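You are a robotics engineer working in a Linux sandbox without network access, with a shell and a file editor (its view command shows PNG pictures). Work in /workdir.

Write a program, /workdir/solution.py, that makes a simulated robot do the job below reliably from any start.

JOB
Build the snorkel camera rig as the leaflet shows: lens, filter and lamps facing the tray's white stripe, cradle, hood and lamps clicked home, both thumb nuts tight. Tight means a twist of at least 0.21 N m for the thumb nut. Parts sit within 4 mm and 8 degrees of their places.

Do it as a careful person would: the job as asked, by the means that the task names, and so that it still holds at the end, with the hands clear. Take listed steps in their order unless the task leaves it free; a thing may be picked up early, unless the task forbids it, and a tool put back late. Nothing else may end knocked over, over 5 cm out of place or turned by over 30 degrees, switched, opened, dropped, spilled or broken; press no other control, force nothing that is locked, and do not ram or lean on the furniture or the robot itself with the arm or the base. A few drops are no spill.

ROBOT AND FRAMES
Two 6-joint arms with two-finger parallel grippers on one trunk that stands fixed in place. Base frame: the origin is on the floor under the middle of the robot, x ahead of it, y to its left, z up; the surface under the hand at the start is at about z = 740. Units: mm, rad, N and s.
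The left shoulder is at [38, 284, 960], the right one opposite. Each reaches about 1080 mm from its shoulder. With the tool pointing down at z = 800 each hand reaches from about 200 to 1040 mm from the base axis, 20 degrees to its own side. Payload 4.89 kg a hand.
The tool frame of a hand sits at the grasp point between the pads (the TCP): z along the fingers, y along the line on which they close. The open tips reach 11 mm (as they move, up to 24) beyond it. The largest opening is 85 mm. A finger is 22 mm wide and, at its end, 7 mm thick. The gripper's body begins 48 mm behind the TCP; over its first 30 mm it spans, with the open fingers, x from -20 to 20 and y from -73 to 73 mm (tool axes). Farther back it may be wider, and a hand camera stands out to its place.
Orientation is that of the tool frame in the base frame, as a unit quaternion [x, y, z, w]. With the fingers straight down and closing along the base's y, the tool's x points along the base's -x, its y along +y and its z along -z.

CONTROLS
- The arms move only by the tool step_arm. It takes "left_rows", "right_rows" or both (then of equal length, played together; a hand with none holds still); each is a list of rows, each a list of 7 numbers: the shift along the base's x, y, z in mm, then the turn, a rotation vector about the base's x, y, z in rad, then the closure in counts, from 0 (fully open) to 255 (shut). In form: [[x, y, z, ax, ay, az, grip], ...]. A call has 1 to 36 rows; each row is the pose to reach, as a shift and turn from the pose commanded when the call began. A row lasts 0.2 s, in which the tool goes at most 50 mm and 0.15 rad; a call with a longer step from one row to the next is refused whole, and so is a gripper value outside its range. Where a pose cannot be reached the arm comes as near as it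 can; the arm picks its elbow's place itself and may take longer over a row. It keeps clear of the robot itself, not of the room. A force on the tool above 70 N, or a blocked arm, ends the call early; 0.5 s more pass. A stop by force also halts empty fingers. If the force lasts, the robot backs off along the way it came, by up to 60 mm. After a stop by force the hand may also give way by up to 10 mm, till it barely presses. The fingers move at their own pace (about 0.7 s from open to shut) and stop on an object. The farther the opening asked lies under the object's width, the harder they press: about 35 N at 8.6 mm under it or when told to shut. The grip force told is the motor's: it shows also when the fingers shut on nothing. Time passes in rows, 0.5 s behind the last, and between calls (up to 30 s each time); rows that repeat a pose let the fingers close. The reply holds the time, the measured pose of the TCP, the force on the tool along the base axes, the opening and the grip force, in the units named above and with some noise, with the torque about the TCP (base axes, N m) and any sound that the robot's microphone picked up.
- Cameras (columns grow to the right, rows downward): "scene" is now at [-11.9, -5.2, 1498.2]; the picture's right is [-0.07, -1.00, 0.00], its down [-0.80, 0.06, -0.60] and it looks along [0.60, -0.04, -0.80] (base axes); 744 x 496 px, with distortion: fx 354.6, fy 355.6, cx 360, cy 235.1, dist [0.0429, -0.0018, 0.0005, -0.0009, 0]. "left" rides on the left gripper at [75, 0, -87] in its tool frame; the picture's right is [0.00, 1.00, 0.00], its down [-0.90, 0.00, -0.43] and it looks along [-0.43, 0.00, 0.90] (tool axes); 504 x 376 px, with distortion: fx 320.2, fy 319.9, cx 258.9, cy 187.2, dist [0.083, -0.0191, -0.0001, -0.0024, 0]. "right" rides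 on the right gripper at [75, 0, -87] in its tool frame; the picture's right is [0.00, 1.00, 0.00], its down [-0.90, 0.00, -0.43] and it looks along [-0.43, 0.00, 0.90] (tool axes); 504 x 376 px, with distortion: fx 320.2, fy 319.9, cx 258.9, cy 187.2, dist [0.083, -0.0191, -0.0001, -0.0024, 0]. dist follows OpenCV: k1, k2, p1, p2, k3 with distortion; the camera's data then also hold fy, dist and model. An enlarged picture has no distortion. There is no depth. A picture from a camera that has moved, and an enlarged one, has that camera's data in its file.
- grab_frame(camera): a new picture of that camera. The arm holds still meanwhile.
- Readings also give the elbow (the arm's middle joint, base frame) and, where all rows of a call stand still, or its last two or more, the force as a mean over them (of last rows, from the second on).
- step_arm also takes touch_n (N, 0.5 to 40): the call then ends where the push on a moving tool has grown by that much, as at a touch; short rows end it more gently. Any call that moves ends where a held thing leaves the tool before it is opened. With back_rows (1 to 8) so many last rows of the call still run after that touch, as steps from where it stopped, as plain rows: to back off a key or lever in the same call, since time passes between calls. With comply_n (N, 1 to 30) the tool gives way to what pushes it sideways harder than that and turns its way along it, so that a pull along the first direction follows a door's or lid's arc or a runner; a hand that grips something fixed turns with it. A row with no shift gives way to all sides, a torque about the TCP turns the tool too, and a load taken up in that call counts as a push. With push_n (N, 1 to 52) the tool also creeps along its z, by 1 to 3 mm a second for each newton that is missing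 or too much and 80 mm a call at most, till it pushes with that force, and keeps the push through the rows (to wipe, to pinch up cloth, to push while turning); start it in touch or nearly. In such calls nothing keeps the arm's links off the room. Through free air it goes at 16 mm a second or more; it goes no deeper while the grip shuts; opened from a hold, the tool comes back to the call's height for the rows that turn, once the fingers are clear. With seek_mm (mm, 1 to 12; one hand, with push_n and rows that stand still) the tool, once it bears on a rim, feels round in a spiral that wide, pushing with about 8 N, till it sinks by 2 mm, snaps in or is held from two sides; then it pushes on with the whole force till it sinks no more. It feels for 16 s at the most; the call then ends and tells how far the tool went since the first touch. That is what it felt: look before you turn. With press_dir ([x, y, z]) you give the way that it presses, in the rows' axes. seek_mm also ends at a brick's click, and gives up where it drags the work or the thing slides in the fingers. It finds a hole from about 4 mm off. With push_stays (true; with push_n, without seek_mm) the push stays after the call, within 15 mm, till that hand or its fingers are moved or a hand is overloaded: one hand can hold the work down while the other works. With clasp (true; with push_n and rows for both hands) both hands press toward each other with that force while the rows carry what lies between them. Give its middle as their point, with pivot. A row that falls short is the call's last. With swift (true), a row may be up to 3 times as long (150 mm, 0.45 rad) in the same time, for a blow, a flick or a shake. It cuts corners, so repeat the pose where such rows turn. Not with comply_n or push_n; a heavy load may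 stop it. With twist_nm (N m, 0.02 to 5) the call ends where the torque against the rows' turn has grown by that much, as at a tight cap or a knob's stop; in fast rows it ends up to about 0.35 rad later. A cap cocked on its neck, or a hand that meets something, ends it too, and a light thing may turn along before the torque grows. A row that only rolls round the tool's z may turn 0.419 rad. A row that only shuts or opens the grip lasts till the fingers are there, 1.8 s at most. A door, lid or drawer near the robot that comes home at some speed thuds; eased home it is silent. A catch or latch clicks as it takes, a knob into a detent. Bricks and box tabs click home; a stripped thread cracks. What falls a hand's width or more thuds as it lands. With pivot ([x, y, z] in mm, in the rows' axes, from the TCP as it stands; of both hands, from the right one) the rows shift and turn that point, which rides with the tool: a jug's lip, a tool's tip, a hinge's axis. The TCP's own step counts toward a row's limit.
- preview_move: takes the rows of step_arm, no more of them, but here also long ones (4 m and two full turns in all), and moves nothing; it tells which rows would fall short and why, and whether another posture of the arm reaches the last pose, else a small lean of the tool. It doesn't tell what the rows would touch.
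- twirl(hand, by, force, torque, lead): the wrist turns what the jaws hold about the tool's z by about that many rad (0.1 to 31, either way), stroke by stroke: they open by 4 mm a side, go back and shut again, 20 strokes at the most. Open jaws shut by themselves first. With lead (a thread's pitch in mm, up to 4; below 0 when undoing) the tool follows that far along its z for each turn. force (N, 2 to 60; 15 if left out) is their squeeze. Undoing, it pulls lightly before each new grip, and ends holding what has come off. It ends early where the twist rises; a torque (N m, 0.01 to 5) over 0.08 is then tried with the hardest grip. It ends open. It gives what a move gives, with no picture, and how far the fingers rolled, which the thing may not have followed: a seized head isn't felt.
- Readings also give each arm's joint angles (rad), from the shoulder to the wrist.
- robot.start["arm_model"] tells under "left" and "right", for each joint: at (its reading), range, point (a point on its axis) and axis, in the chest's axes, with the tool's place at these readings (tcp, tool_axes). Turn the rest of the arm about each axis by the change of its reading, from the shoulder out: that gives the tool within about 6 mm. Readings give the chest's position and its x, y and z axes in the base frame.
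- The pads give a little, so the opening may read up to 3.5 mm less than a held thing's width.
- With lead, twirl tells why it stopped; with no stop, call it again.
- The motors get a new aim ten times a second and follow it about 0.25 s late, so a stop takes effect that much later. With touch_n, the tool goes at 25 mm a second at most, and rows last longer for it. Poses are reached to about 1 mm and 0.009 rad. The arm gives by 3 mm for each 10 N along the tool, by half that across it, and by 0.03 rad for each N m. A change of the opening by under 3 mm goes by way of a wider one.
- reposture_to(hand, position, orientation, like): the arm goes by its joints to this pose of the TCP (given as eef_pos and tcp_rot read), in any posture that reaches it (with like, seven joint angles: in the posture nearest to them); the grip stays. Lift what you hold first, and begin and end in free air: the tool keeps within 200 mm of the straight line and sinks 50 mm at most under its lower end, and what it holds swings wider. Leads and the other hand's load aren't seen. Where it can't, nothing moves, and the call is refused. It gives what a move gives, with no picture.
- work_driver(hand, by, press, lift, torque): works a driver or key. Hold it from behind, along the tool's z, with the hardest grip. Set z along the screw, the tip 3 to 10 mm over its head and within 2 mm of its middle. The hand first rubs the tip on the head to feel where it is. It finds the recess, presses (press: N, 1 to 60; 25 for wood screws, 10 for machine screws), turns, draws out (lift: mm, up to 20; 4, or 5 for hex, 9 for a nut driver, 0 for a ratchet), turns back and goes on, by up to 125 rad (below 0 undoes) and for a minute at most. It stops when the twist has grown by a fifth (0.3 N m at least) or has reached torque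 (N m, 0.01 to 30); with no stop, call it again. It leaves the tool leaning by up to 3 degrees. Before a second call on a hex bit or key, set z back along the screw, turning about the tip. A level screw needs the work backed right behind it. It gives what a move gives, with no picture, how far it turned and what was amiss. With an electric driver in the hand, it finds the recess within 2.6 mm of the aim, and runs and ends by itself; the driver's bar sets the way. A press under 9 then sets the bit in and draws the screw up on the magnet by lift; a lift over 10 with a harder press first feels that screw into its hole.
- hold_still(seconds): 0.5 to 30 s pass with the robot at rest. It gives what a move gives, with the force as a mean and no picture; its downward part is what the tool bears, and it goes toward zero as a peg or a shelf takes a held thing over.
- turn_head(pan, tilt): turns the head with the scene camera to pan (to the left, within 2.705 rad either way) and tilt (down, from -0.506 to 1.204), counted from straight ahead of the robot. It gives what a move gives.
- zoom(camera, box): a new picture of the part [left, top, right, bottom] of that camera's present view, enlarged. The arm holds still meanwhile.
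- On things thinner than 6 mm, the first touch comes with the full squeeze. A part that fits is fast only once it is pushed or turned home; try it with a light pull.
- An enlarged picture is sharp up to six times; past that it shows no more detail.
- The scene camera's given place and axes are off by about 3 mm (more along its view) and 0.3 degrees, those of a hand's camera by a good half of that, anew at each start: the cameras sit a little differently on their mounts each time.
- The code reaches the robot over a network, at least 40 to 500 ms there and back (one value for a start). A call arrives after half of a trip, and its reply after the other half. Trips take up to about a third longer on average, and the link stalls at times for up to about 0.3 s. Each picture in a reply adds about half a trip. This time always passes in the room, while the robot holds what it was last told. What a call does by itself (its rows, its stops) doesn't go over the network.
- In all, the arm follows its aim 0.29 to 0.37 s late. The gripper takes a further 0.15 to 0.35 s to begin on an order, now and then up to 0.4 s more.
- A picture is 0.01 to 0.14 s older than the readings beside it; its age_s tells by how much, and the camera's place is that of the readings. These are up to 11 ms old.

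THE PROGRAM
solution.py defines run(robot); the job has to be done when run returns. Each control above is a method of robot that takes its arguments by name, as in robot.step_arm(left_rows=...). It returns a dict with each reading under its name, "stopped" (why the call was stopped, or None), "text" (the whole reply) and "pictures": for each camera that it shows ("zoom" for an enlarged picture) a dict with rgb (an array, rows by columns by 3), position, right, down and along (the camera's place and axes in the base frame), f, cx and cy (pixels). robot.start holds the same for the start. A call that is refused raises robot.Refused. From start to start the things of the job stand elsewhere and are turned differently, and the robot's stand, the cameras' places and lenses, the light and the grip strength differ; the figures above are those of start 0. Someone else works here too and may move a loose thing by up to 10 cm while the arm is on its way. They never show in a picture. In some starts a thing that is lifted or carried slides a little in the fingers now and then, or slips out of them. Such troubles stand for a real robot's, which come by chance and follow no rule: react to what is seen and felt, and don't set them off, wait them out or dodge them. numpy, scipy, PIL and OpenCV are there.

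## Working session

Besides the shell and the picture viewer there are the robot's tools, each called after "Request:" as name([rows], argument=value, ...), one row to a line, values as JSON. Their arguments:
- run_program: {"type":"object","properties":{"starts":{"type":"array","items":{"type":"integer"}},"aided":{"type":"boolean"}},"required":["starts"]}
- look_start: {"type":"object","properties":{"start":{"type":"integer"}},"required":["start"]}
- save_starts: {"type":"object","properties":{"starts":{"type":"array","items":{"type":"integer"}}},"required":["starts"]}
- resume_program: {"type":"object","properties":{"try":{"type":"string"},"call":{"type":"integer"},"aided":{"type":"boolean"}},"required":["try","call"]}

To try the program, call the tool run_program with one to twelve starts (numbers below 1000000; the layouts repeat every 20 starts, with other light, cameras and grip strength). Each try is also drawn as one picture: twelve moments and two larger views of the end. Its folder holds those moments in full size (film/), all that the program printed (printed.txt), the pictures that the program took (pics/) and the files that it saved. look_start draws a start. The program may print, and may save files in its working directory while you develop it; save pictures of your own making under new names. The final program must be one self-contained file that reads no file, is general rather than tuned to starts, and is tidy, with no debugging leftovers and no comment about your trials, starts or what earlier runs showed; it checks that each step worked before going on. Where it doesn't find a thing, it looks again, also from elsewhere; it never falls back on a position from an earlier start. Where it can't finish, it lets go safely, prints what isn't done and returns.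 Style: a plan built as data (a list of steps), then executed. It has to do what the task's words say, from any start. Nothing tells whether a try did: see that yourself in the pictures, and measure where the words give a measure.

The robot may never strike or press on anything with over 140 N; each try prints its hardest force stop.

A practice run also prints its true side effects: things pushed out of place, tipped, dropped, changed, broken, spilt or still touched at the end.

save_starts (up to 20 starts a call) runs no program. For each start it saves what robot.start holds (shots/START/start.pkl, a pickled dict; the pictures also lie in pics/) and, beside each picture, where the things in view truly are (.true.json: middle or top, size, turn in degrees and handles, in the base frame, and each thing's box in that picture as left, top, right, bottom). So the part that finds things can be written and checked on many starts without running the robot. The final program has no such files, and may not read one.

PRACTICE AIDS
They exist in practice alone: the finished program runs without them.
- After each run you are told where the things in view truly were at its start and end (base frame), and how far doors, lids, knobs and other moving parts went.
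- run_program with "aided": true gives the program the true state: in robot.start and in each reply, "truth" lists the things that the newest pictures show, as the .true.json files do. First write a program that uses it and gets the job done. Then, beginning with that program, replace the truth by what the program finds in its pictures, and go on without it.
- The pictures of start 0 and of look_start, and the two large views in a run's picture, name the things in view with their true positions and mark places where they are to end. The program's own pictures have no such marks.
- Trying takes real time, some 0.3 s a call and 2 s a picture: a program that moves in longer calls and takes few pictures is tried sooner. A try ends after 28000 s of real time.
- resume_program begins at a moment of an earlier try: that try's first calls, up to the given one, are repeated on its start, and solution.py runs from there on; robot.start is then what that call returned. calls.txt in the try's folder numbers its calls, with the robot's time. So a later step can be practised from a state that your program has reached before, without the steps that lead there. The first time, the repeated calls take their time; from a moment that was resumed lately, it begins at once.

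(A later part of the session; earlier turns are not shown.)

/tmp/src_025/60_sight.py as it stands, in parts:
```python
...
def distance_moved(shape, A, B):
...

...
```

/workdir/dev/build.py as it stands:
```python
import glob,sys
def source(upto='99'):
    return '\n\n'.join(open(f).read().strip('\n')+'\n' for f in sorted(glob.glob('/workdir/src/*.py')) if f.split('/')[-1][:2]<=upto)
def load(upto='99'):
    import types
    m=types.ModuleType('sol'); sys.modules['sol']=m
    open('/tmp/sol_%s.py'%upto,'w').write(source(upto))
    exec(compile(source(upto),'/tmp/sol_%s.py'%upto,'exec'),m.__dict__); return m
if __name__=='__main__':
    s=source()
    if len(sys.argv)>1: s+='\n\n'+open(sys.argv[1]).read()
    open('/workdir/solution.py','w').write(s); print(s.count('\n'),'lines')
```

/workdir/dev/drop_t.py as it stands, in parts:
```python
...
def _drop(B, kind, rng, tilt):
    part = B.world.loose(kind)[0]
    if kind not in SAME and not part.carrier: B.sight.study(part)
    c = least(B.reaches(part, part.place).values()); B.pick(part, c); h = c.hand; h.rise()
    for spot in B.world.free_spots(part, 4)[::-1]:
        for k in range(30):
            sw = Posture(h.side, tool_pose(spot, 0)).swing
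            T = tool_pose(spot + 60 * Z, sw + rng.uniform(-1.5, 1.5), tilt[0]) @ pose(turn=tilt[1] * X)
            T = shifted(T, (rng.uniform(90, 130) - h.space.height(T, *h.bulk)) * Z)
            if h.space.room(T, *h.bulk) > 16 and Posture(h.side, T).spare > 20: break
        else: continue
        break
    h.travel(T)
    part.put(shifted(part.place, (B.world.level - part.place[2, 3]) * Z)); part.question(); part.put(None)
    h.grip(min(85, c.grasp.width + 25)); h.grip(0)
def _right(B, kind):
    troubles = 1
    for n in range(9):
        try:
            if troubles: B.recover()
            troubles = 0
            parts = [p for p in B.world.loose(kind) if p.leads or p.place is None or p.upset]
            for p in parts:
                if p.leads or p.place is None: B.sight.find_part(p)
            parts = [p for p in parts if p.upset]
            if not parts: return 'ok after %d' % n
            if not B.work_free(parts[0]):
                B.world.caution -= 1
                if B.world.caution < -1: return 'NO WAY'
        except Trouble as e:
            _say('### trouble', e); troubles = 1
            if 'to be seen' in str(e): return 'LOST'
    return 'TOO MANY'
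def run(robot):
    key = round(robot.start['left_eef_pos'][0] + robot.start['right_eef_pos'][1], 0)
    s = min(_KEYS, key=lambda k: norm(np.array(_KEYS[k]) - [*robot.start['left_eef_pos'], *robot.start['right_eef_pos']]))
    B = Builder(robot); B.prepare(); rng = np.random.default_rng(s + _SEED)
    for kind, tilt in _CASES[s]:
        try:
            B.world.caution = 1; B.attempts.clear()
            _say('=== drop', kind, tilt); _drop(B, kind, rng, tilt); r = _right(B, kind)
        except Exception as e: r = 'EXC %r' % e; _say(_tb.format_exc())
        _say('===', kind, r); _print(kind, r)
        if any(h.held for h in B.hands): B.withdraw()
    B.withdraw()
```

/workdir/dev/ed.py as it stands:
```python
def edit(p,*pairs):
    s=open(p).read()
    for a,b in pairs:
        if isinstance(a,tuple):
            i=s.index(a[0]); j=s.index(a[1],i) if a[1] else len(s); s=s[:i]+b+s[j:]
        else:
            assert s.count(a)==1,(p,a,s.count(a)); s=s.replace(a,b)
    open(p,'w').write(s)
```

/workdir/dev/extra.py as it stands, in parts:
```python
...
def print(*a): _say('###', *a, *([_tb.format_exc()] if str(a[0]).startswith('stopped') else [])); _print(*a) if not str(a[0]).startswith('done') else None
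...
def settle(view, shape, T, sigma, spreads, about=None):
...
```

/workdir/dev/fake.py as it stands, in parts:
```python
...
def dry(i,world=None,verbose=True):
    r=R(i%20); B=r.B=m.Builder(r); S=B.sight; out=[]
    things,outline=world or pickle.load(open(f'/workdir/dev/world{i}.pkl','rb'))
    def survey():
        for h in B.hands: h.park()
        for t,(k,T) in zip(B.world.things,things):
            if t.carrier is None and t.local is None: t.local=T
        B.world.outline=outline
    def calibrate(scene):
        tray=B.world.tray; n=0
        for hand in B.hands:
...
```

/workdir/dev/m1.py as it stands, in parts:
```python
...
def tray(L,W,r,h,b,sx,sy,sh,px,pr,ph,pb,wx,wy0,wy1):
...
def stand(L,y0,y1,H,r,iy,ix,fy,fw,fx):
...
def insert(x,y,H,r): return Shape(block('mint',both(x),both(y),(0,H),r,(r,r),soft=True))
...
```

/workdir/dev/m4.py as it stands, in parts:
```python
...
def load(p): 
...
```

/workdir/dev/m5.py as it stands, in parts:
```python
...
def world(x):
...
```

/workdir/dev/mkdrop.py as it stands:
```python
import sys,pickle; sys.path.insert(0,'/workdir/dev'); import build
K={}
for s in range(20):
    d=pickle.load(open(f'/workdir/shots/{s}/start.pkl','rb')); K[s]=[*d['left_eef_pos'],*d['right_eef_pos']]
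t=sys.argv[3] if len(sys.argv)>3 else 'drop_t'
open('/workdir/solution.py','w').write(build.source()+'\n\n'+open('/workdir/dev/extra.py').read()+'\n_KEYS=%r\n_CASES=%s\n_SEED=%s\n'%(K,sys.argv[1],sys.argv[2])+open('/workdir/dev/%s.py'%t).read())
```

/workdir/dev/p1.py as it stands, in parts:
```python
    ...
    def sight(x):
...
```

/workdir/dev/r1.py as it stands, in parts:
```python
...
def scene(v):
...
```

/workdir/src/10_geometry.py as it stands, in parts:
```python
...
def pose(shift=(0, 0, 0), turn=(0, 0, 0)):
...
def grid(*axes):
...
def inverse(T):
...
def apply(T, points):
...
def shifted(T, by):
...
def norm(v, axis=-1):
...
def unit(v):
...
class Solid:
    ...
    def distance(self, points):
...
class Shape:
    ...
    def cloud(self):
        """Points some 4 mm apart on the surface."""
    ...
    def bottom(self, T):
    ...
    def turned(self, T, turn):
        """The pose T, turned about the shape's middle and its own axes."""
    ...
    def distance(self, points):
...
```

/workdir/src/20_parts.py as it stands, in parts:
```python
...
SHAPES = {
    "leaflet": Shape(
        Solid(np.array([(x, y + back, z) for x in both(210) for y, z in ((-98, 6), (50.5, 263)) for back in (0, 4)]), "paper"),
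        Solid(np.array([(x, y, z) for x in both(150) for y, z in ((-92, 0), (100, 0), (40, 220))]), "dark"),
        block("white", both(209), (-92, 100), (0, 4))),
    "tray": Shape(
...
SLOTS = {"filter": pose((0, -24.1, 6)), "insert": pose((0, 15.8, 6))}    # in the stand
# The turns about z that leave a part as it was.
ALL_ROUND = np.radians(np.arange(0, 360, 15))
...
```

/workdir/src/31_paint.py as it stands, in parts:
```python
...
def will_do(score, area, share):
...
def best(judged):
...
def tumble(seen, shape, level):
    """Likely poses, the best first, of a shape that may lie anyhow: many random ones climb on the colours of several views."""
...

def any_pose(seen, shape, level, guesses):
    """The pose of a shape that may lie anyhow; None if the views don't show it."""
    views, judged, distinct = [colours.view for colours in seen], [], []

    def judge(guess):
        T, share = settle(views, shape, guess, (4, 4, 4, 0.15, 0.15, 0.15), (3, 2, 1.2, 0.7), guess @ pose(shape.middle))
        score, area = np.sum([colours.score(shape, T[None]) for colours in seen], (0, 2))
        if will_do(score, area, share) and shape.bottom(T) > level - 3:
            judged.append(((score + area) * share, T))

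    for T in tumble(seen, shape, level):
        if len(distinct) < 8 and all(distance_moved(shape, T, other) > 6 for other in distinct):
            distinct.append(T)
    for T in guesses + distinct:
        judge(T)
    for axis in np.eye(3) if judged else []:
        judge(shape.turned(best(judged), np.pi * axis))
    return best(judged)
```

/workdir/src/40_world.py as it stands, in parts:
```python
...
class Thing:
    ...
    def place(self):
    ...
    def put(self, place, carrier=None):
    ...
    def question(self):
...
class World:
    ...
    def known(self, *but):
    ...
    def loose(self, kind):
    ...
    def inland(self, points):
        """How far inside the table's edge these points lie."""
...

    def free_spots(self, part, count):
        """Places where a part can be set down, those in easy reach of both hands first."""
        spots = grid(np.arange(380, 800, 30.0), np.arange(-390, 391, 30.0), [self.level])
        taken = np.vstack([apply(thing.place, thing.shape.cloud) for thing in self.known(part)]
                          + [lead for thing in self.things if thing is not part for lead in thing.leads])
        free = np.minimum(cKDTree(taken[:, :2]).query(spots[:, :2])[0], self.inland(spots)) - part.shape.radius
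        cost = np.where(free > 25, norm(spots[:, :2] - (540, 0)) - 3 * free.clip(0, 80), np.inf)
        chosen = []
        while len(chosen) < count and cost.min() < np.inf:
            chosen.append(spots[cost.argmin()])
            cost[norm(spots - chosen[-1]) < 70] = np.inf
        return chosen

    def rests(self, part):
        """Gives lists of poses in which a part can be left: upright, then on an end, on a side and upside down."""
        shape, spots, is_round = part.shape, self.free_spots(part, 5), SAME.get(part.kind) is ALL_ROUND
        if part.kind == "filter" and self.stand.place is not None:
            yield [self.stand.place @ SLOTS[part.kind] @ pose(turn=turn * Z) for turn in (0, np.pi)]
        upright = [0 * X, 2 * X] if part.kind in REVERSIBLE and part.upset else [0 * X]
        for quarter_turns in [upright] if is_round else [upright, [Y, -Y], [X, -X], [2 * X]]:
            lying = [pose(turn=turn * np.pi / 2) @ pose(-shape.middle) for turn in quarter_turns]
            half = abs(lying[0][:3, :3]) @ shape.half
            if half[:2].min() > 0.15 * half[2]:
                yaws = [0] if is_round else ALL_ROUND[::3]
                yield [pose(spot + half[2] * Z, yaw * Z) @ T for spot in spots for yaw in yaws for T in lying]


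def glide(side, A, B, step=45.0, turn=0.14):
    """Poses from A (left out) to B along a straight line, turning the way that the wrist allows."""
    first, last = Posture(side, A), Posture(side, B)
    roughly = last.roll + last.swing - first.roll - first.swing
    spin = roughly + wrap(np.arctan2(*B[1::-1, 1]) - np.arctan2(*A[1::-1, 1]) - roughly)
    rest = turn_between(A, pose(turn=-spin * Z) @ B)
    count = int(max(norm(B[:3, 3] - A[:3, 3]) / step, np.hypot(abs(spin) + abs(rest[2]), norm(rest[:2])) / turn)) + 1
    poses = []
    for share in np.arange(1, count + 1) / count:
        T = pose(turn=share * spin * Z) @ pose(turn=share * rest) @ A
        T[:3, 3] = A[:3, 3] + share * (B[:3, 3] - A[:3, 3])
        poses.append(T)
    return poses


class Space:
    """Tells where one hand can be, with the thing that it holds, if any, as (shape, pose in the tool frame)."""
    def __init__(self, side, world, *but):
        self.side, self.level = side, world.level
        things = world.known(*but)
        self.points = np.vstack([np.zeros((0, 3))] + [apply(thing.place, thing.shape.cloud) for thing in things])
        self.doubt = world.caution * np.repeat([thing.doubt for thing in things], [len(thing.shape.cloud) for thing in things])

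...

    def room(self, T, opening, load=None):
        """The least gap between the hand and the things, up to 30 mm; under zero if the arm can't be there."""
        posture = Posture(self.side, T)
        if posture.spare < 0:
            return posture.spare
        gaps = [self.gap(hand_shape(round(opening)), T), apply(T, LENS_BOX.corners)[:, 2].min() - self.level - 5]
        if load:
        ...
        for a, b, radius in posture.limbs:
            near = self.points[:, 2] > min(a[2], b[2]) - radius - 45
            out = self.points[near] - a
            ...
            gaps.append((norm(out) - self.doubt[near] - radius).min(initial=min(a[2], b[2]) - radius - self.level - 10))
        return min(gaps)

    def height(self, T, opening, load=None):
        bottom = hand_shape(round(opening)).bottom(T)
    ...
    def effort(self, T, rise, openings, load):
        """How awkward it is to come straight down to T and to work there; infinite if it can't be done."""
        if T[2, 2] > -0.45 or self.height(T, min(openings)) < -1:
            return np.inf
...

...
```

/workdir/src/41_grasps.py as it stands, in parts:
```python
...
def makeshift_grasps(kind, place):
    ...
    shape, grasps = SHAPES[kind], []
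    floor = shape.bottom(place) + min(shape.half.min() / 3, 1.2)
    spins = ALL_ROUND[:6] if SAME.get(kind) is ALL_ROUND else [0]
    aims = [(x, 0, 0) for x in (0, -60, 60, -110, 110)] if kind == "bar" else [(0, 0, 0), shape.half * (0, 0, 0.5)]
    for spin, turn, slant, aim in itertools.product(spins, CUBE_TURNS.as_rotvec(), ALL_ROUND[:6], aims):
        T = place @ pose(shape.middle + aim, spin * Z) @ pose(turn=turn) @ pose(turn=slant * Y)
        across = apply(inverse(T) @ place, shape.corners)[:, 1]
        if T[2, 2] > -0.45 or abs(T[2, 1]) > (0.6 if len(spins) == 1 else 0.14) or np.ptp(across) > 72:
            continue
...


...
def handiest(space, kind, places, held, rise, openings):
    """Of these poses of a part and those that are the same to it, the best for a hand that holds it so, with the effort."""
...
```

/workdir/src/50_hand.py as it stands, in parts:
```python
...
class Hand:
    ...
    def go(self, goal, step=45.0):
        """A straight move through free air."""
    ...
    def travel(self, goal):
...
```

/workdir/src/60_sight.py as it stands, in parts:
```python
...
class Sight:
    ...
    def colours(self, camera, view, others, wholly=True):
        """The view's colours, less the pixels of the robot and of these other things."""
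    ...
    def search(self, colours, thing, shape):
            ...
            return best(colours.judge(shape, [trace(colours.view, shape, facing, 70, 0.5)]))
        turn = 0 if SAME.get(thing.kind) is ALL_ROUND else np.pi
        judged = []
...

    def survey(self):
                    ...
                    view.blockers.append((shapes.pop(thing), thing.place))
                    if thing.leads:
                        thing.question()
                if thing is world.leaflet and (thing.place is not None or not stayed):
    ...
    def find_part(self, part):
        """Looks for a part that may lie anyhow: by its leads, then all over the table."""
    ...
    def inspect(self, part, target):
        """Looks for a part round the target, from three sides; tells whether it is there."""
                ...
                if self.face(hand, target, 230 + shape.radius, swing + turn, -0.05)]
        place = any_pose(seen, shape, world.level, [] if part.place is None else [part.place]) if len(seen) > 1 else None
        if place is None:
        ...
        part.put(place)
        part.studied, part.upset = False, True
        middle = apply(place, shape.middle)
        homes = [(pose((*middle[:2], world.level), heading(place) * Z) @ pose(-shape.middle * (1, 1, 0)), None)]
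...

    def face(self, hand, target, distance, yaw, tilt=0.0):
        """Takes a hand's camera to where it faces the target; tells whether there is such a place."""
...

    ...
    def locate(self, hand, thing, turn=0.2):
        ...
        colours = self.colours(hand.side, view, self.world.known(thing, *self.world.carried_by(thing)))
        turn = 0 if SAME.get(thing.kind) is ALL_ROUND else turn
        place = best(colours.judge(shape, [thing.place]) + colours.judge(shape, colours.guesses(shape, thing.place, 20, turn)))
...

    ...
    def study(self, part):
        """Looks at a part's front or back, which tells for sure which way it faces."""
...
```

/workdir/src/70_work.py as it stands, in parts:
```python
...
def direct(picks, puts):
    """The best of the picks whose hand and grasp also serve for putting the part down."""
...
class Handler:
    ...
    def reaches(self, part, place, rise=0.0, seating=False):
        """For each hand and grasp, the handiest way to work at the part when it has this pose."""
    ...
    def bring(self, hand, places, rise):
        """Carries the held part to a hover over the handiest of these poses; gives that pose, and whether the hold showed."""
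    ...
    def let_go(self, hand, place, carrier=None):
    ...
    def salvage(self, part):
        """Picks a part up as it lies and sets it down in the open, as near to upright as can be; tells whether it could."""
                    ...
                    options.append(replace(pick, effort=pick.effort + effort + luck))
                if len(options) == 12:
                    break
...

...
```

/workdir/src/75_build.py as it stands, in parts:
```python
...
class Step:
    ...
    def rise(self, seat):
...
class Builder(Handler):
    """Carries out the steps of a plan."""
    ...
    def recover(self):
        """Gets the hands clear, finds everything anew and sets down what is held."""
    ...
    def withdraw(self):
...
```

View /workdir/pics/q5.png

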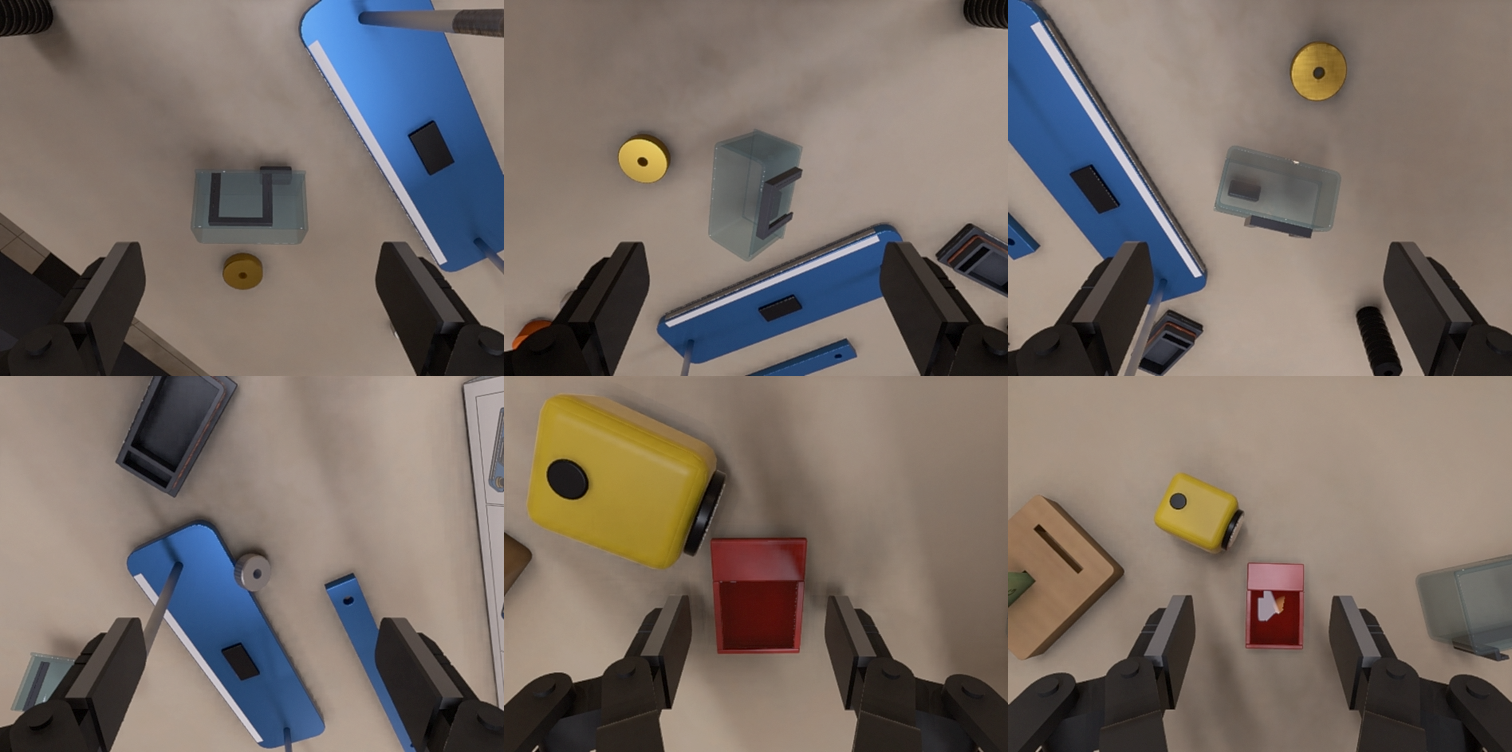

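```bash
cd /workdir && export OMP_NUM_THREADS=1 OPENBLAS_NUM_THREADS=1 && cat > /tmp/e3.py <<'EOF'
import sys; sys.path.insert(0,'/workdir/dev')
from ed import edit
edit('/workdir/src/31_paint.py',
 (("def any_pose(",None),'''def laid_flat(kind, T, level):
    """The nearest pose in which a part lies squarely on the table."""
    shape, down = SHAPES[kind], -T[2, :3]
    face = down * (1, 1, 0) if kind in ROUND and abs(down[2]) < 0.7 else down * (abs(down) == abs(down).max())
    flat = shape.turned(T, unit(np.cross(face, down)) * np.arccos(min(unit(face) @ down, 1)))
    return shifted(flat, (level - shape.bottom(flat)) * Z)


def any_pose(seen, kind, level, guesses):
    """The pose of a part that may lie anyhow, though most likely flat on the table; None if the views don't show it."""
    shape, views, judged, distinct = SHAPES[kind], [colours.view for colours in seen], [], []

    def judge(guess, sigma=(4, 4, 4, 0.15, 0.15, 0.15), favour=1.0):
        T, share = settle(views, shape, guess, sigma, (3, 2, 1.2, 0.7), pose(apply(guess, shape.middle)))
        score, area = np.sum([colours.score(shape, T[None]) for colours in seen], (0, 2))
        if will_do(score, area, share) and shape.bottom(T) > level - 3:
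            judged.append((favour * (score + area) * share, T))

    for T in tumble(seen, shape, level):
        if len(distinct) < 8 and all(distance_moved(shape, T, other) > 6 for other in distinct):
            distinct.append(T)
    for T in guesses + distinct:
        judge(T)
    if not judged:
        return None
    for axis in np.eye(3):
        judge(shape.turned(best(judged), np.pi * axis))
    flat = laid_flat(kind, best(judged), level)
    judge(flat, (4, 4, 0, 0, 0, 0.15), 2 if distance_moved(shape, flat, best(judged)) < 2.5 else 1.15)
    return best(judged)
'''))
edit('/workdir/src/20_parts.py',
 (("# The turns about z",None),'''ROUND = ("weight", "grip", "float", "nut")
REVERSIBLE = (*ROUND, "bar", "insert")      # these have no top or bottom
ALL_ROUND = np.radians(np.arange(0, 360, 15))
SAME = {"bar": (0, np.pi), **dict.fromkeys(ROUND, ALL_ROUND)}   # the turns about z that leave a part as it was
'''))
edit('/workdir/src/60_sight.py',
 ("any_pose(seen, shape, world.level,","any_pose(seen, part.kind, world.level,"),
 (("        part.studied, part.upset = False, True\n","    def face("),'''        part.studied, part.upset = False, place[2, 2] < 0.9999 or abs(place[2, 3] - world.level) > 0.1
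        for slot in world.slots(part):
            if distance_moved(shape, slot, place) < 5:
                part.put(slot, world.stand)
                part.upset = False
        return True

'''),
 ("                    if thing.leads:\n","                    if thing.leads or thing.upset:\n"),
 ("turn = 0 if SAME.get(thing.kind) is ALL_ROUND else np.pi","turn = 0 if thing.kind in ROUND else np.pi"),
 ("turn = 0 if SAME.get(thing.kind) is ALL_ROUND else turn","turn = 0 if thing.kind in ROUND else turn"))
edit('/workdir/src/40_world.py',
 ("""    def rests(self, part):""","""    def slots(self, part):
        \"\"\"The poses that a part can have in the stand.\"\"\"
        return [self.stand.place @ SLOTS[part.kind] @ pose(turn=turn * Z) for turn in (0, np.pi) if part.kind in SLOTS]

    def rests(self, part):"""),
 ("SAME.get(part.kind) is ALL_ROUND","part.kind in ROUND"),
 ("""        if part.kind == "filter" and self.stand.place is not None:
            yield [self.stand.place @ SLOTS[part.kind] @ pose(turn=turn * Z) for turn in (0, np.pi)]
""","""        if part.kind == "filter":
            yield self.slots(part)
"""),
 ("self.height(T, min(openings)) < -1:","self.height(T, min(openings)) < -2:"))
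edit('/workdir/src/41_grasps.py',
 ("""    floor = shape.bottom(place) + min(shape.half.min() / 3, 1.2)
    spins = ALL_ROUND[:6] if SAME.get(kind) is ALL_ROUND else [0]
    aims = [(x, 0, 0) for x in (0, -60, 60, -110, 110)] if kind == "bar" else [(0, 0, 0), shape.half * (0, 0, 0.5)]
""","""    floor = shape.bottom(place) + min(shape.half.min() - 3, 1.2)    # for a thin part the tips slide on the table
    spins = ALL_ROUND[:6] if kind in ROUND else [0]
    aims = np.outer((0, -60, 60, -110, 110), X) if kind == "bar" else np.outer((0, -0.5, 0.5), shape.half * Z)
"""),
 ("(0.6 if len(spins) == 1 else 0.14)","(0.14 if kind in ROUND else 0.72)"))
EOF
python /tmp/e3.py; cat > dev/r9.py <<'EOF'
"""replay inspect (+ salvage planning with 's'): r9.py kinds [s] RUN..."""
import sys,re,time; sys.path.insert(0,'dev')
import r1,views,numpy as np,types
m=r1.m
def groups(run):
    L=open('runs/%s/log.txt'%run).read().split('\n')
    for i,l in enumerate(L):
        if l.startswith('> inspect'):
            ns=[]
            for x in L[i+1:]:
                g=re.match(r'  (\d+) look inspect',x)
                if g: ns.append(int(g[1]))
                if x.startswith('    round'): break
            g=re.match(r'    round (\[.*?\])',x)
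            if g and ns: yield l.split()[2],ns,np.array(eval(g[1]))
NAME={'camera':'snorkel'}
class Stop(Exception): pass
def setup(run,kind,ns,target):
    V=[views.load(m,'runs/%s/v%04d.pkl'%(run,n)) for n in ns]
    W=r1.scene(V[0]); B=m.Builder(types.SimpleNamespace(start={})); B.world.__dict__.update(W.__dict__); S=B.sight
    part=min([t for t in W.things if t.kind==kind],key=lambda t:0 if t.place is None else m.norm(t.place[:3,3]-target))
    it=iter(V); h=types.SimpleNamespace(side=V[0].d['side'],look=lambda:next(it)); n=[0]
    def face(*a): n[0]+=1; return n[0]<=len(V)
    S.face=face; S.nearer_hand=lambda T:h
    return B,part,V
if __name__=='__main__':
  for run in [a for a in sys.argv[2:] if a!='s']:
    for kind,ns,target in groups(run):
        if sys.argv[1]!='all' and kind not in sys.argv[1]: continue
        B,part,V=setup(run,kind,ns,target); t0=time.time(); ok=B.sight.inspect(part,target)
        tr=[(t['centre'],t['yaw'],t['tilt']) for t in V[-1].d['truth'] or [] if NAME.get(kind,kind) in t['name'] and m.norm(np.array(t['centre'])-target)<150]
        print(run,ns[0],kind,ok,*([np.round(m.apply(part.place,part.shape.middle),1),np.round(part.place[2,:3],2),'UPSET' if part.upset else 'home'] if ok else []),tr,'%.0fs'%(time.time()-t0),flush=True)
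        if ok and part.upset and 's' in sys.argv:
            def pick(p,c):
                T=c.place@c.grasp.tool; print('    pick',c.hand.side,'effort %.1f w %.1f play %.1f'%(c.effort,c.grasp.width,c.grasp.play),'tool up',np.round(T[2,:3],2),'in part',np.round(c.grasp.tool[:3,3]),np.round(c.grasp.tool[:3,2],1),end=' ')
                for g,places in enumerate(B.world.rests(p)):
                    e,P=m.handiest(m.Space(c.hand.side,B.world,p),p.kind,places,m.inverse(c.grasp.tool),0,[c.grasp.parting])
                    if e<np.inf: print('-> group',g,'effort %.1f'%e,np.round(P[2,:3]),'tool up',np.round((P@c.grasp.tool)[2,:3],2)); break
                raise Stop
            B.pick=pick; t0=time.time()
            try: print('    salvage',B.salvage(part))
            except Stop: pass
            print('    %.0fs'%(time.time()-t0))
EOF
python dev/r9.py all s 026_start0 026_start3 026_start4 026_start5
```

```text
026_start0 46 grip True [701.5 111.3 754.9] [ 0.19 -0.98  0.  ] UPSET [([702.0, 111.0, 754.0], -126.0, 90)] 6s
    pick left effort 1.5 w 28.9 play 3.0 tool up [-0.5   0.07 -0.86] in part [  4. -14.  28.] [-0.2  0.8  0.5] -> group 0 effort 0.4 [ 0.  0. -1.] tool up [ 0.87 -0.   -0.5 ]
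    34s
026_start0 71 grip True [382.  270.1 776.4] [0. 0. 1.] home [([382.0, 270.0, 776.0], -159.0, 180)] 6s
026_start0 99 hood True [425.5  65.6 771.3] [-0.   -0.61 -0.79] UPSET [([426.0, 66.0, 771.0], -37.0, 142)] 8s
    pick right effort 2.8 w 54.6 play 3.2 tool up [-0.4  -0.61 -0.69] in part [ 7. -4. 20.] [-0.5 -0.   0.9] -> group 1 effort 0.5 [1. 0. 0.] tool up [ 0.87 -0.   -0.5 ]
    10s
026_start0 127 nut True [622.1  95.8 754.4] [-0.29 -0.52  0.8 ] UPSET [([622.0, 96.0, 754.0], 156.0, 142)] 7s
    pick left effort 2.7 w 29.7 play 3.3 tool up [ 0.6  -0.01 -0.8 ] in part [ 0. -0. 27.] [ 0.  0. -1.] -> group 0 effort 0.4 [0. 0. 1.] tool up [-0.  0. -1.]
    40s
026_start0 154 nut True [679.5 119.4 747.4] [ 0. -0.  1.] home [] 6s
026_start3 51 lamp True [664.5 203.9 764.2] [-0. -1. -0.] UPSET [([665.0, 204.0, 763.0], 25.0, 90)] 9s
    pick left effort 1.4 w 43.0 play 3.9 tool up [-0.5  -0.   -0.87] in part [ -8. -15.  22.] [0.5 0.9 0. ] -> group 1 effort 0.4 [-1.  0.  0.] tool up [ 0.87 -0.   -0.5 ]
    14s
026_start3 74 lamp True [560.  241.3 759. ] [-1. -0. -0.] UPSET [([560.0, 241.0, 758.0], 144.0, 90)] 7s
    pick left effort 2.8 w 46.0 play 3.0 tool up [-0.5   0.   -0.87] in part [-13.  -2.  29.] [ 0.9  0.  -0.5] -> group 0 effort 0.4 [0. 0. 1.] tool up [ 0.87  0.   -0.5 ]
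    9s
026_start3 97 lamp True [560.1 239.3 763.1] [-0.  0.  1.] home [([560.0, 239.0, 761.0], -136.0, 0)] 7s
026_start3 124 filter True [598.7 288.6 742.7] [ 0.  1. -0.] UPSET [([599.0, 289.0, 742.0], -24.0, 90)] 6s
    pick left effort 1.1 w 39.0 play 3.0 tool up [-0. -0. -1.] in part [ 0. 20. 29.] [ 0. -1.  0.] -> group 1 effort 0.4 [0. 1. 0.] tool up [ 0.  0. -1.]
    15s
026_start4 49 camera True [492.2 164.2 755.9] [ 0. -1. -0.] UPSET [([493.0, 164.0, 755.0], -27.0, 90)] 6s
    pick left effort 1.2 w 58.4 play 3.4 tool up [-0.5   0.   -0.87] in part [ -0. -10.  27.] [ 0.   0.9 -0.5] -> group 0 effort 0.4 [0. 0. 1.] tool up [ 0.87 -0.   -0.5 ]
    17s
026_start4 73 camera True [499.1 179.6 761.9] [-0. -0.  1.] home [([499.0, 180.0, 761.0], 0.0, 0)] 5s
026_start4 105 insert True [ 534.7 -109.7  744.5] [1. 0. 0.] UPSET [([535.0, -111.0, 744.0], 159.0, 90)] 4s
    pick left effort 1.5 w 31.2 play 3.0 tool up [-0.5   0.   -0.87] in part [21.  0. 28.] [-0.9 -0.  -0.5] -> group 0 effort 0.4 [0. 0. 1.] tool up [ 0.87  0.   -0.5 ]
    13s
026_start5 48 cradle True [576.4 121.  753. ] [-0.  0.  1.] home [([577.0, 121.0, 752.0], -64.0, 0)] 7s
026_start5 79 weight True [371.9  39.2 747. ] [-0. -0.  1.] home [([372.0, 39.0, 746.0], -105.0, 0)] 5s
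026_start5 108 hood True [583.4 253.6 771.9] [ 0. -0.  1.] home [([584.0, 254.0, 771.0], 85.0, 0)] 7s
```

```bash
cd /workdir && export OMP_NUM_THREADS=1 OPENBLAS_NUM_THREADS=1 && cat > dev/s1.py <<'EOF'
"""salvage chains on synthetic poses: s1.py layouts kinds"""
import sys,time,pickle,types; sys.path.insert(0,'dev')
import build,numpy as np
m=build.load()
class Stop(Exception): pass
def builder(i):
    B=m.Builder(types.SimpleNamespace(start={})); things,B.world.outline=pickle.load(open(f'dev/world{i}.pkl','rb'))
    for t,(k,T) in zip(B.world.things,things):
        if t.carrier is None: t.local=T
    return B
def chain(B,part):
    out=[]
    for n in range(4):
        def pick(p,c):
            for g,places in enumerate(B.world.rests(p)):
                e,P=m.handiest(m.Space(c.hand.side,B.world,p),p.kind,places,m.inverse(c.grasp.tool),0,[c.grasp.parting])
                if e<np.inf: break
            out.append('%s%d>%d(%.1f)%s'%(c.hand.side[0],np.degrees(np.arcsin((c.place@c.grasp.tool)[2,0])),np.degrees(np.arcsin((P@c.grasp.tool)[2,0])),c.effort,np.round(P[2,:3]).astype(int))); p.put(P); raise Stop
        B.pick=pick
        try: out.append('NONE'); B.salvage(part); break
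        except Stop: out.remove('NONE')
        if part.place[2,2]>.99 or (part.kind in m.REVERSIBLE and part.place[2,2]<-.99): break
    return ' '.join(out)
if __name__=='__main__':
  rng=np.random.default_rng(0)
  for i in eval(sys.argv[1]):
    for kind in sys.argv[2].split(','):
        for turn in eval(sys.argv[3]) if len(sys.argv)>3 else [(1,0,0),(-1,0,0),(0,1,0),(2,0,0)]:
            B=builder(i); part=B.world.loose(kind)[0]; spot=B.world.free_spots(part,3)[-1]
            T=m.pose(spot,rng.uniform(0,6.28)*m.Z)@m.pose(turn=np.array(turn)*np.pi/2)@m.pose(-part.shape.middle); part.put(m.shifted(T,(740-part.shape.bottom(T))*m.Z)); part.upset=True
            t0=time.time(); print(i,kind,turn,chain(B,part),'%.0fs'%(time.time()-t0),flush=True)
EOF
python -m cProfile -s tottime dev/s1.py "[3]" filter,grip "[(1,0,0)]" | head -30
```

```text
3 filter (1, 0, 0) r44>-45(2.0)[0 0 1] 6s
3 grip (1, 0, 0) l-30>59(1.1)[ 0  0 -1] 57s
         9816393 function calls (9753975 primitive calls) in 67.178 seconds

   Ordered by: internal time

   ncalls  tottime  percall  cumtime  percall filename:lineno(function)
   381357   16.237    0.000   16.237    0.000 {method 'reduce' of 'numpy.ufunc' objects}
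    12749   13.766    0.001   53.777    0.004 sol_99.py:913(room)
    36696    5.283    0.000    5.311    0.000 sol_99.py:67(apply)
    13514    4.997    0.000   28.048    0.002 sol_99.py:908(gap)
   125393    4.650    0.000   12.156    0.000 sol_99.py:143(distance)
    17573    2.516    0.000    7.828    0.000 sol_99.py:370(__init__)
     4410    1.750    0.000    2.656    0.001 sol_99.py:126(span)
   131194    1.535    0.000    4.873    0.000 _linalg.py:2623(norm)
   126377    1.491    0.000    1.491    0.000 {Rodrigues}
   113903    1.165    0.000    3.638    0.000 sol_99.py:63(inverse)
    35236    1.162    0.000    3.567    0.000 numeric.py:1556(cross)
   113905    0.922    0.000    1.315    0.000 _shape_base_impl.py:628(column_stack)
      502    0.912    0.002   44.582    0.089 sol_99.py:1076(handiest)
   212230    0.858    0.000    1.279    0.000 numeric.py:1420(normalize_axis_tuple)
   240291    0.855    0.000    1.192    0.000 _twodim_base_impl.py:176(eye)
   126377    0.636    0.000    2.876    0.000 sol_99.py:29(pose)
   106028    0.611    0.000    2.178    0.000 numeric.py:1482(moveaxis)
    56347    0.574    0.000    0.574    0.000 _methods.py:98(_clip)
   113905    0.385    0.000    2.473    0.000 sol_99.py:36(frame)
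   602787    0.362    0.000    0.362    0.000 {built-in method numpy.array}
   131194    0.343    0.000    5.251    0.000 sol_99.py:88(norm)
   241796    0.248    0.000    0.248    0.000 {built-in method numpy.zeros}
    95468    0.244    0.000   56.543    0.001 sol_99.py:942(effort)
```

```bash
cd /workdir && export OMP_NUM_THREADS=1 OPENBLAS_NUM_THREADS=1 && cat > /tmp/e4.py <<'EOF'
import sys; sys.path.insert(0,'/workdir/dev')
from ed import edit
edit('/workdir/src/40_world.py',
 (("        things = world.known(*but)\n","    def room("),'''        self.clouds = [(apply(thing.place, thing.shape.cloud), world.caution * thing.doubt) for thing in world.known(*but)]
        self.lows = np.array([points.min(0) for points, _ in self.clouds]).reshape(-1, 3)
        self.highs = np.array([points.max(0) for points, _ in self.clouds]).reshape(-1, 3)

    def near(self, corners, reach):
        """The points and doubts of the things that may come within a reach of the box round these corners."""
        apart = np.maximum(self.lows - corners.max(0), corners.min(0) - self.highs).max(1)
        return [self.clouds[k] for k in np.flatnonzero(apart < reach)]

    def gap(self, shape, T):
        gaps, back = [30], inverse(T)
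        for points, doubt in self.near(apply(T, shape.corners), 35):
            local = apply(back, points)
            local = local[(abs(local - shape.middle) < shape.half + 35).all(1)]
            if len(local):
                gaps.append(shape.distance(local).min() - doubt)
        return min(gaps)

'''),
 (("            near = self.points[:, 2] >","        return min(gaps)\n\n    def height"),'''            gaps.append(min(a[2], b[2]) - radius - self.level - 10)
            for points, doubt in self.near(np.array([a, b]), radius + 35):
                out = points - a
                out -= (out @ (b - a) / norm(b - a) ** 2).clip(0, 1)[:, None] * (b - a)
                gaps.append(norm(out).min() - doubt - radius)
'''))
edit('/workdir/src/70_work.py',("len(options) == 12","len(options) == 8"))
EOF
python /tmp/e4.py; python dev/fake.py "[1]"; python dev/s1.py "[3]" grip,nut,float,weight "[(1,0,0)]"; python dev/s1.py "[5]" filter,insert,lamp,camera,hood,cradle,bar
```

```text
1 cra:l0/2 cam:l0/2 ins:l0/3 hoo:l0/2 fil:l0/2 wei:l-39/2 wei:r-39/2 gri:r-39/1 gri:l-39/1 bar:l0/1 flo:r0/1 flo:l0/1 nut:r0/2 nut:l0/2 lam:r0/1 lam:l15/3 | sim 937 s, 311 calls, cpu 40 s
3 grip (1, 0, 0) l-29>59(1.0)[0 0 1] 13s
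3 nut (1, 0, 0) l-30>59(1.2)[ 0  0 -1] 22s
3 float (1, 0, 0) l-30>59(1.1)[ 0  0 -1] 26s
3 weight (1, 0, 0) l-45>45(1.8)[ 0  0 -1] 25s
5 filter (1, 0, 0) l-44>45(2.8)[0 0 1] 3s
5 filter (-1, 0, 0) l-45>44(2.9)[0 0 1] 2s
5 filter (0, 1, 0) l-30>60(3.2)[0 0 1] 2s
5 filter (2, 0, 0) NONE 3s
5 insert (1, 0, 0) l-30>59(1.7)[ 0  0 -1] 5s
5 insert (-1, 0, 0) r-30>60(1.1)[ 0  0 -1] 6s
5 insert (0, 1, 0) r-30>59(1.7)[0 0 1] 5s
5 insert (2, 0, 0) l0>0(0.8)[ 0  0 -1] 7s
5 lamp (1, 0, 0) r-29>59(1.3)[0 0 1] 5s
5 lamp (-1, 0, 0) l-30>59(1.3)[0 0 1] 5s
5 lamp (0, 1, 0) r14>14(0.9)[-1  0  0] r-30>59(1.4)[0 0 1] 9s
5 lamp (2, 0, 0) r-30>59(1.4)[-1  0  0] r-30>59(1.6)[0 0 1] 10s
5 camera (1, 0, 0) l-30>60(1.7)[0 0 1] 7s
5 camera (-1, 0, 0) r-30>59(2.2)[0 0 1] 3s
5 camera (0, 1, 0) l-30>59(1.4)[0 0 1] 6s
5 camera (2, 0, 0) l-30>59(1.1)[1 0 0] r-30>59(1.6)[0 0 1] 13s
5 hood (1, 0, 0) l-30>59(1.2)[-1  0  0] l-30>59(1.4)[0 0 1] 7s
5 hood (-1, 0, 0) r-30>60(1.1)[1 0 0] r-30>59(1.6)[0 0 1] 6s
5 hood (0, 1, 0) l-30>60(1.2)[0 0 1] 3s
5 hood (2, 0, 0) l-30>59(1.3)[1 0 0] r-30>59(1.6)[0 0 1] 5s
5 cradle (1, 0, 0) l-30>60(1.0)[-1  0  0] l-30>59(1.5)[0 0 1] 8s
5 cradle (-1, 0, 0) l30>-60(1.5)[1 0 0] l-30>59(1.5)[0 0 1] 7s
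5 cradle (0, 1, 0) l14>14(0.8)[-1  0  0] l-30>59(1.5)[0 0 1] 7s
5 cradle (2, 0, 0) l-30>59(1.6)[-1  0  0] r-45>45(1.5)[0 0 1] 7sTraceback (most recent call last):
  File "/workdir/dev/s1.py", line 29, in <module>
    B=builder(i); part=B.world.loose(kind)[0]; spot=B.world.free_spots(part,3)[-1]
                                                    ~~~~~~~~~~~~~~~~~~~~~~~~~~^^^^
IndexError: list index out of range
```

```bash
cd /workdir && export OMP_NUM_THREADS=1 OPENBLAS_NUM_THREADS=1 && cat > /tmp/e5.py <<'EOF'
import sys; sys.path.insert(0,'/workdir/dev')
from ed import edit
edit('/workdir/src/40_world.py',
 (("    def free_spots(","def glide("),'''    def clearance(self, part):
        """A function that tells how far points lie, in the plane, from all but this part and from the table's edge."""
        taken = cKDTree(np.vstack([apply(thing.place, thing.shape.cloud) for thing in self.known(part)]
                                  + [lead for thing in self.things if thing is not part for lead in thing.leads])[:, :2])
        return lambda points: np.minimum(taken.query(points[:, :2])[0], self.inland(points))

    def free_spots(self, part, count):
        """Open places on the table, those in easy reach of both hands first."""
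        spots = grid(np.arange(380, 800, 30.0), np.arange(-390, 391, 30.0), [self.level])
        free = self.clearance(part)(spots)
        cost, chosen = norm(spots[:, :2] - (540, 0)) - 4 * free.clip(None, part.shape.radius + 80), []
        for _ in range(count):
            chosen.append(spots[cost.argmin()])
            cost[norm(spots - chosen[-1]) < 70] = np.inf
        return chosen

    def slots(self, part):
        """The poses that a part can have in the stand."""
        return [self.stand.place @ SLOTS[part.kind] @ pose(turn=turn * Z) for turn in (0, np.pi) if part.kind in SLOTS]

    def rests(self, part):
        """Gives lists of poses in which a part can be left: upright, then on an end, on a side and upside down."""
        shape, spots, clearance = part.shape, self.free_spots(part, 5), self.clearance(part)
        if part.kind == "filter":
            yield self.slots(part)
        upright = [0 * X, 2 * X] if part.kind in REVERSIBLE and part.upset else [0 * X]
        for quarter_turns in [upright] if part.kind in ROUND else [upright, [Y, -Y], [X, -X], [2 * X]]:
            lying = [pose(turn=turn * np.pi / 2) @ pose(-shape.middle) for turn in quarter_turns]
            half = abs(lying[0][:3, :3]) @ shape.half
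            if half[:2].min() > 0.15 * half[2]:
                yaws = [0] if part.kind in ROUND else ALL_ROUND[::3]
                places = [pose(spot + half[2] * Z, yaw * Z) @ T for spot in spots for yaw in yaws for T in lying]
                yield [T for T in places if clearance(apply(T, shape.cloud[::7])).min() > 20]


'''))
EOF
python /tmp/e5.py; python - <<'EOF'
import sys; sys.path.insert(0,'/workdir/dev'); import os; os.chdir('/workdir')
import s1,numpy as np
m=s1.m
for i in range(20):
    B=s1.builder(i); print(i,[len(next(B.world.rests(B.world.loose(k)[0]))) for k in('bar','cradle','hood','float')],end=' ')
EOF
python dev/s1.py "[5]" bar "[(1,0,0),(2,0,0)]"
```

```text
0 [12, 32, 40, 5] 1 [21, 40, 40, 5] 2 [8, 40, 40, 5] 3 [20, 32, 36, 5] 4 [14, 40, 40, 5] 5 [10, 40, 40, 5] 6 [22, 40, 32, 5] 7 [12, 33, 40, 4] 8 [29, 40, 40, 5] 9 [4, 32, 33, 5] 10 [16, 33, 33, 5] 11 [10, 40, 40, 5] 12 [8, 40, 40, 5] 13 [6, 36, 37, 5] 14 [14, 40, 40, 5] 15 [16, 40, 38, 5] 16 [10, 40, 40, 5] 17 [8, 40, 40, 5] 18 [10, 34, 34, 5] 19 [8, 40, 40, 5] 5 bar (1, 0, 0) r14>14(0.9)[0 1 0] r29>29(1.0)[0 1 0] r14>14(1.1)[0 1 0] r14>14(1.0)[0 1 0] 13s
5 bar (2, 0, 0) r14>14(1.1)[ 0  0 -1] 3s
```

```bash
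cd /workdir && export OMP_NUM_THREADS=1 OPENBLAS_NUM_THREADS=1 && cat > /tmp/e6.py <<'EOF'
import sys; sys.path.insert(0,'/workdir/dev')
from ed import edit
edit('/workdir/dev/drop_t.py',
 ("def _right(B, kind):",'''def _lay(B, kind, turns):
    part = B.world.loose(kind)[0]; shape = part.shape
    if kind not in SAME and not part.carrier: B.sight.study(part)
    for turn in turns:
        if part.leads: B.sight.find_part(part)
        R = pose(turn=np.array(turn) * np.pi / 2) @ pose(-shape.middle); R = shifted(R, -shape.bottom(R) * Z)
        B.world.rests = lambda p: iter([[pose(s, y * Z) @ R for s in B.world.free_spots(p, 3) for y in ALL_ROUND[::3]]])
        try: assert B.salvage(part)
        finally: del B.world.rests
    part.put(None)
def _beside(B, kind, gap):
    part = B.world.loose(kind)[0]; tray = B.world.tray.place
    if kind not in SAME and not part.carrier: B.sight.study(part)
    places = [tray @ pose((0, s * (41 + gap + part.shape.half[1]), 0), t * Z) @ pose(-part.shape.middle * Y) for s in (1, -1) for t in (0, np.pi)]
    places = [shifted(T, 17 * Z) for T in places if B.world.clearance(part)(apply(T, part.shape.cloud)).min() > gap - 2]
    picks = B.reaches(part, part.place)
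    c, T = min([(direct(picks, B.reaches(part, T)), T) for T in places], key=lambda o: o[0].effort)
    B.pick(part, c); h = c.hand; T, _ = B.bring(h, [T], 0); h.go(T @ inverse(part.local)); B.let_go(h, shifted(T, -17 * Z)); h.rise(); part.question(); part.put(None)
def _right(B, kind):'''),
 ("            parts = [p for p in parts if p.upset]\n","            parts = [p for p in B.world.loose(kind) if p.upset or not B.reaches(p, p.place)]\n"),
 ("            if troubles: B.recover()\n","            if troubles: B.recover()\n"),
 ("_drop(B, kind, rng, tilt); r","(_lay(B, kind, tilt) if isinstance(tilt, list) else _drop(B, kind, rng, tilt) if isinstance(tilt, tuple) else _beside(B, kind, tilt)); r"),
 ("        if any(h.held for h in B.hands): B.withdraw()\n","        if r[:3] == 'EXC':\n            with suppress(Trouble): B.recover()\n"),
 ("        break\n    h.travel(T)","        break\n    h.travel(T)"))
EOF
python /tmp/e6.py; python dev/mkdrop.py "{0:[('hood',(.9,0)),('filter',(.3,0)),('bar',2.5)],3:[('filter',(.3,0)),('cradle',[(0,1,0),(2,0,0)]),('insert',(.5,0))],6:[('insert',(.5,0)),('float',[(1,0,0)]),('hood',[(0,1,0),(1,0,0)]),('filter',(0,0))],5:[('cradle',2.5),('nut',[(1,0,0)]),('camera',[(1,0,0),(2,0,0)]),('filter',(.6,0))]}" 0
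```

```text
(no output)
```

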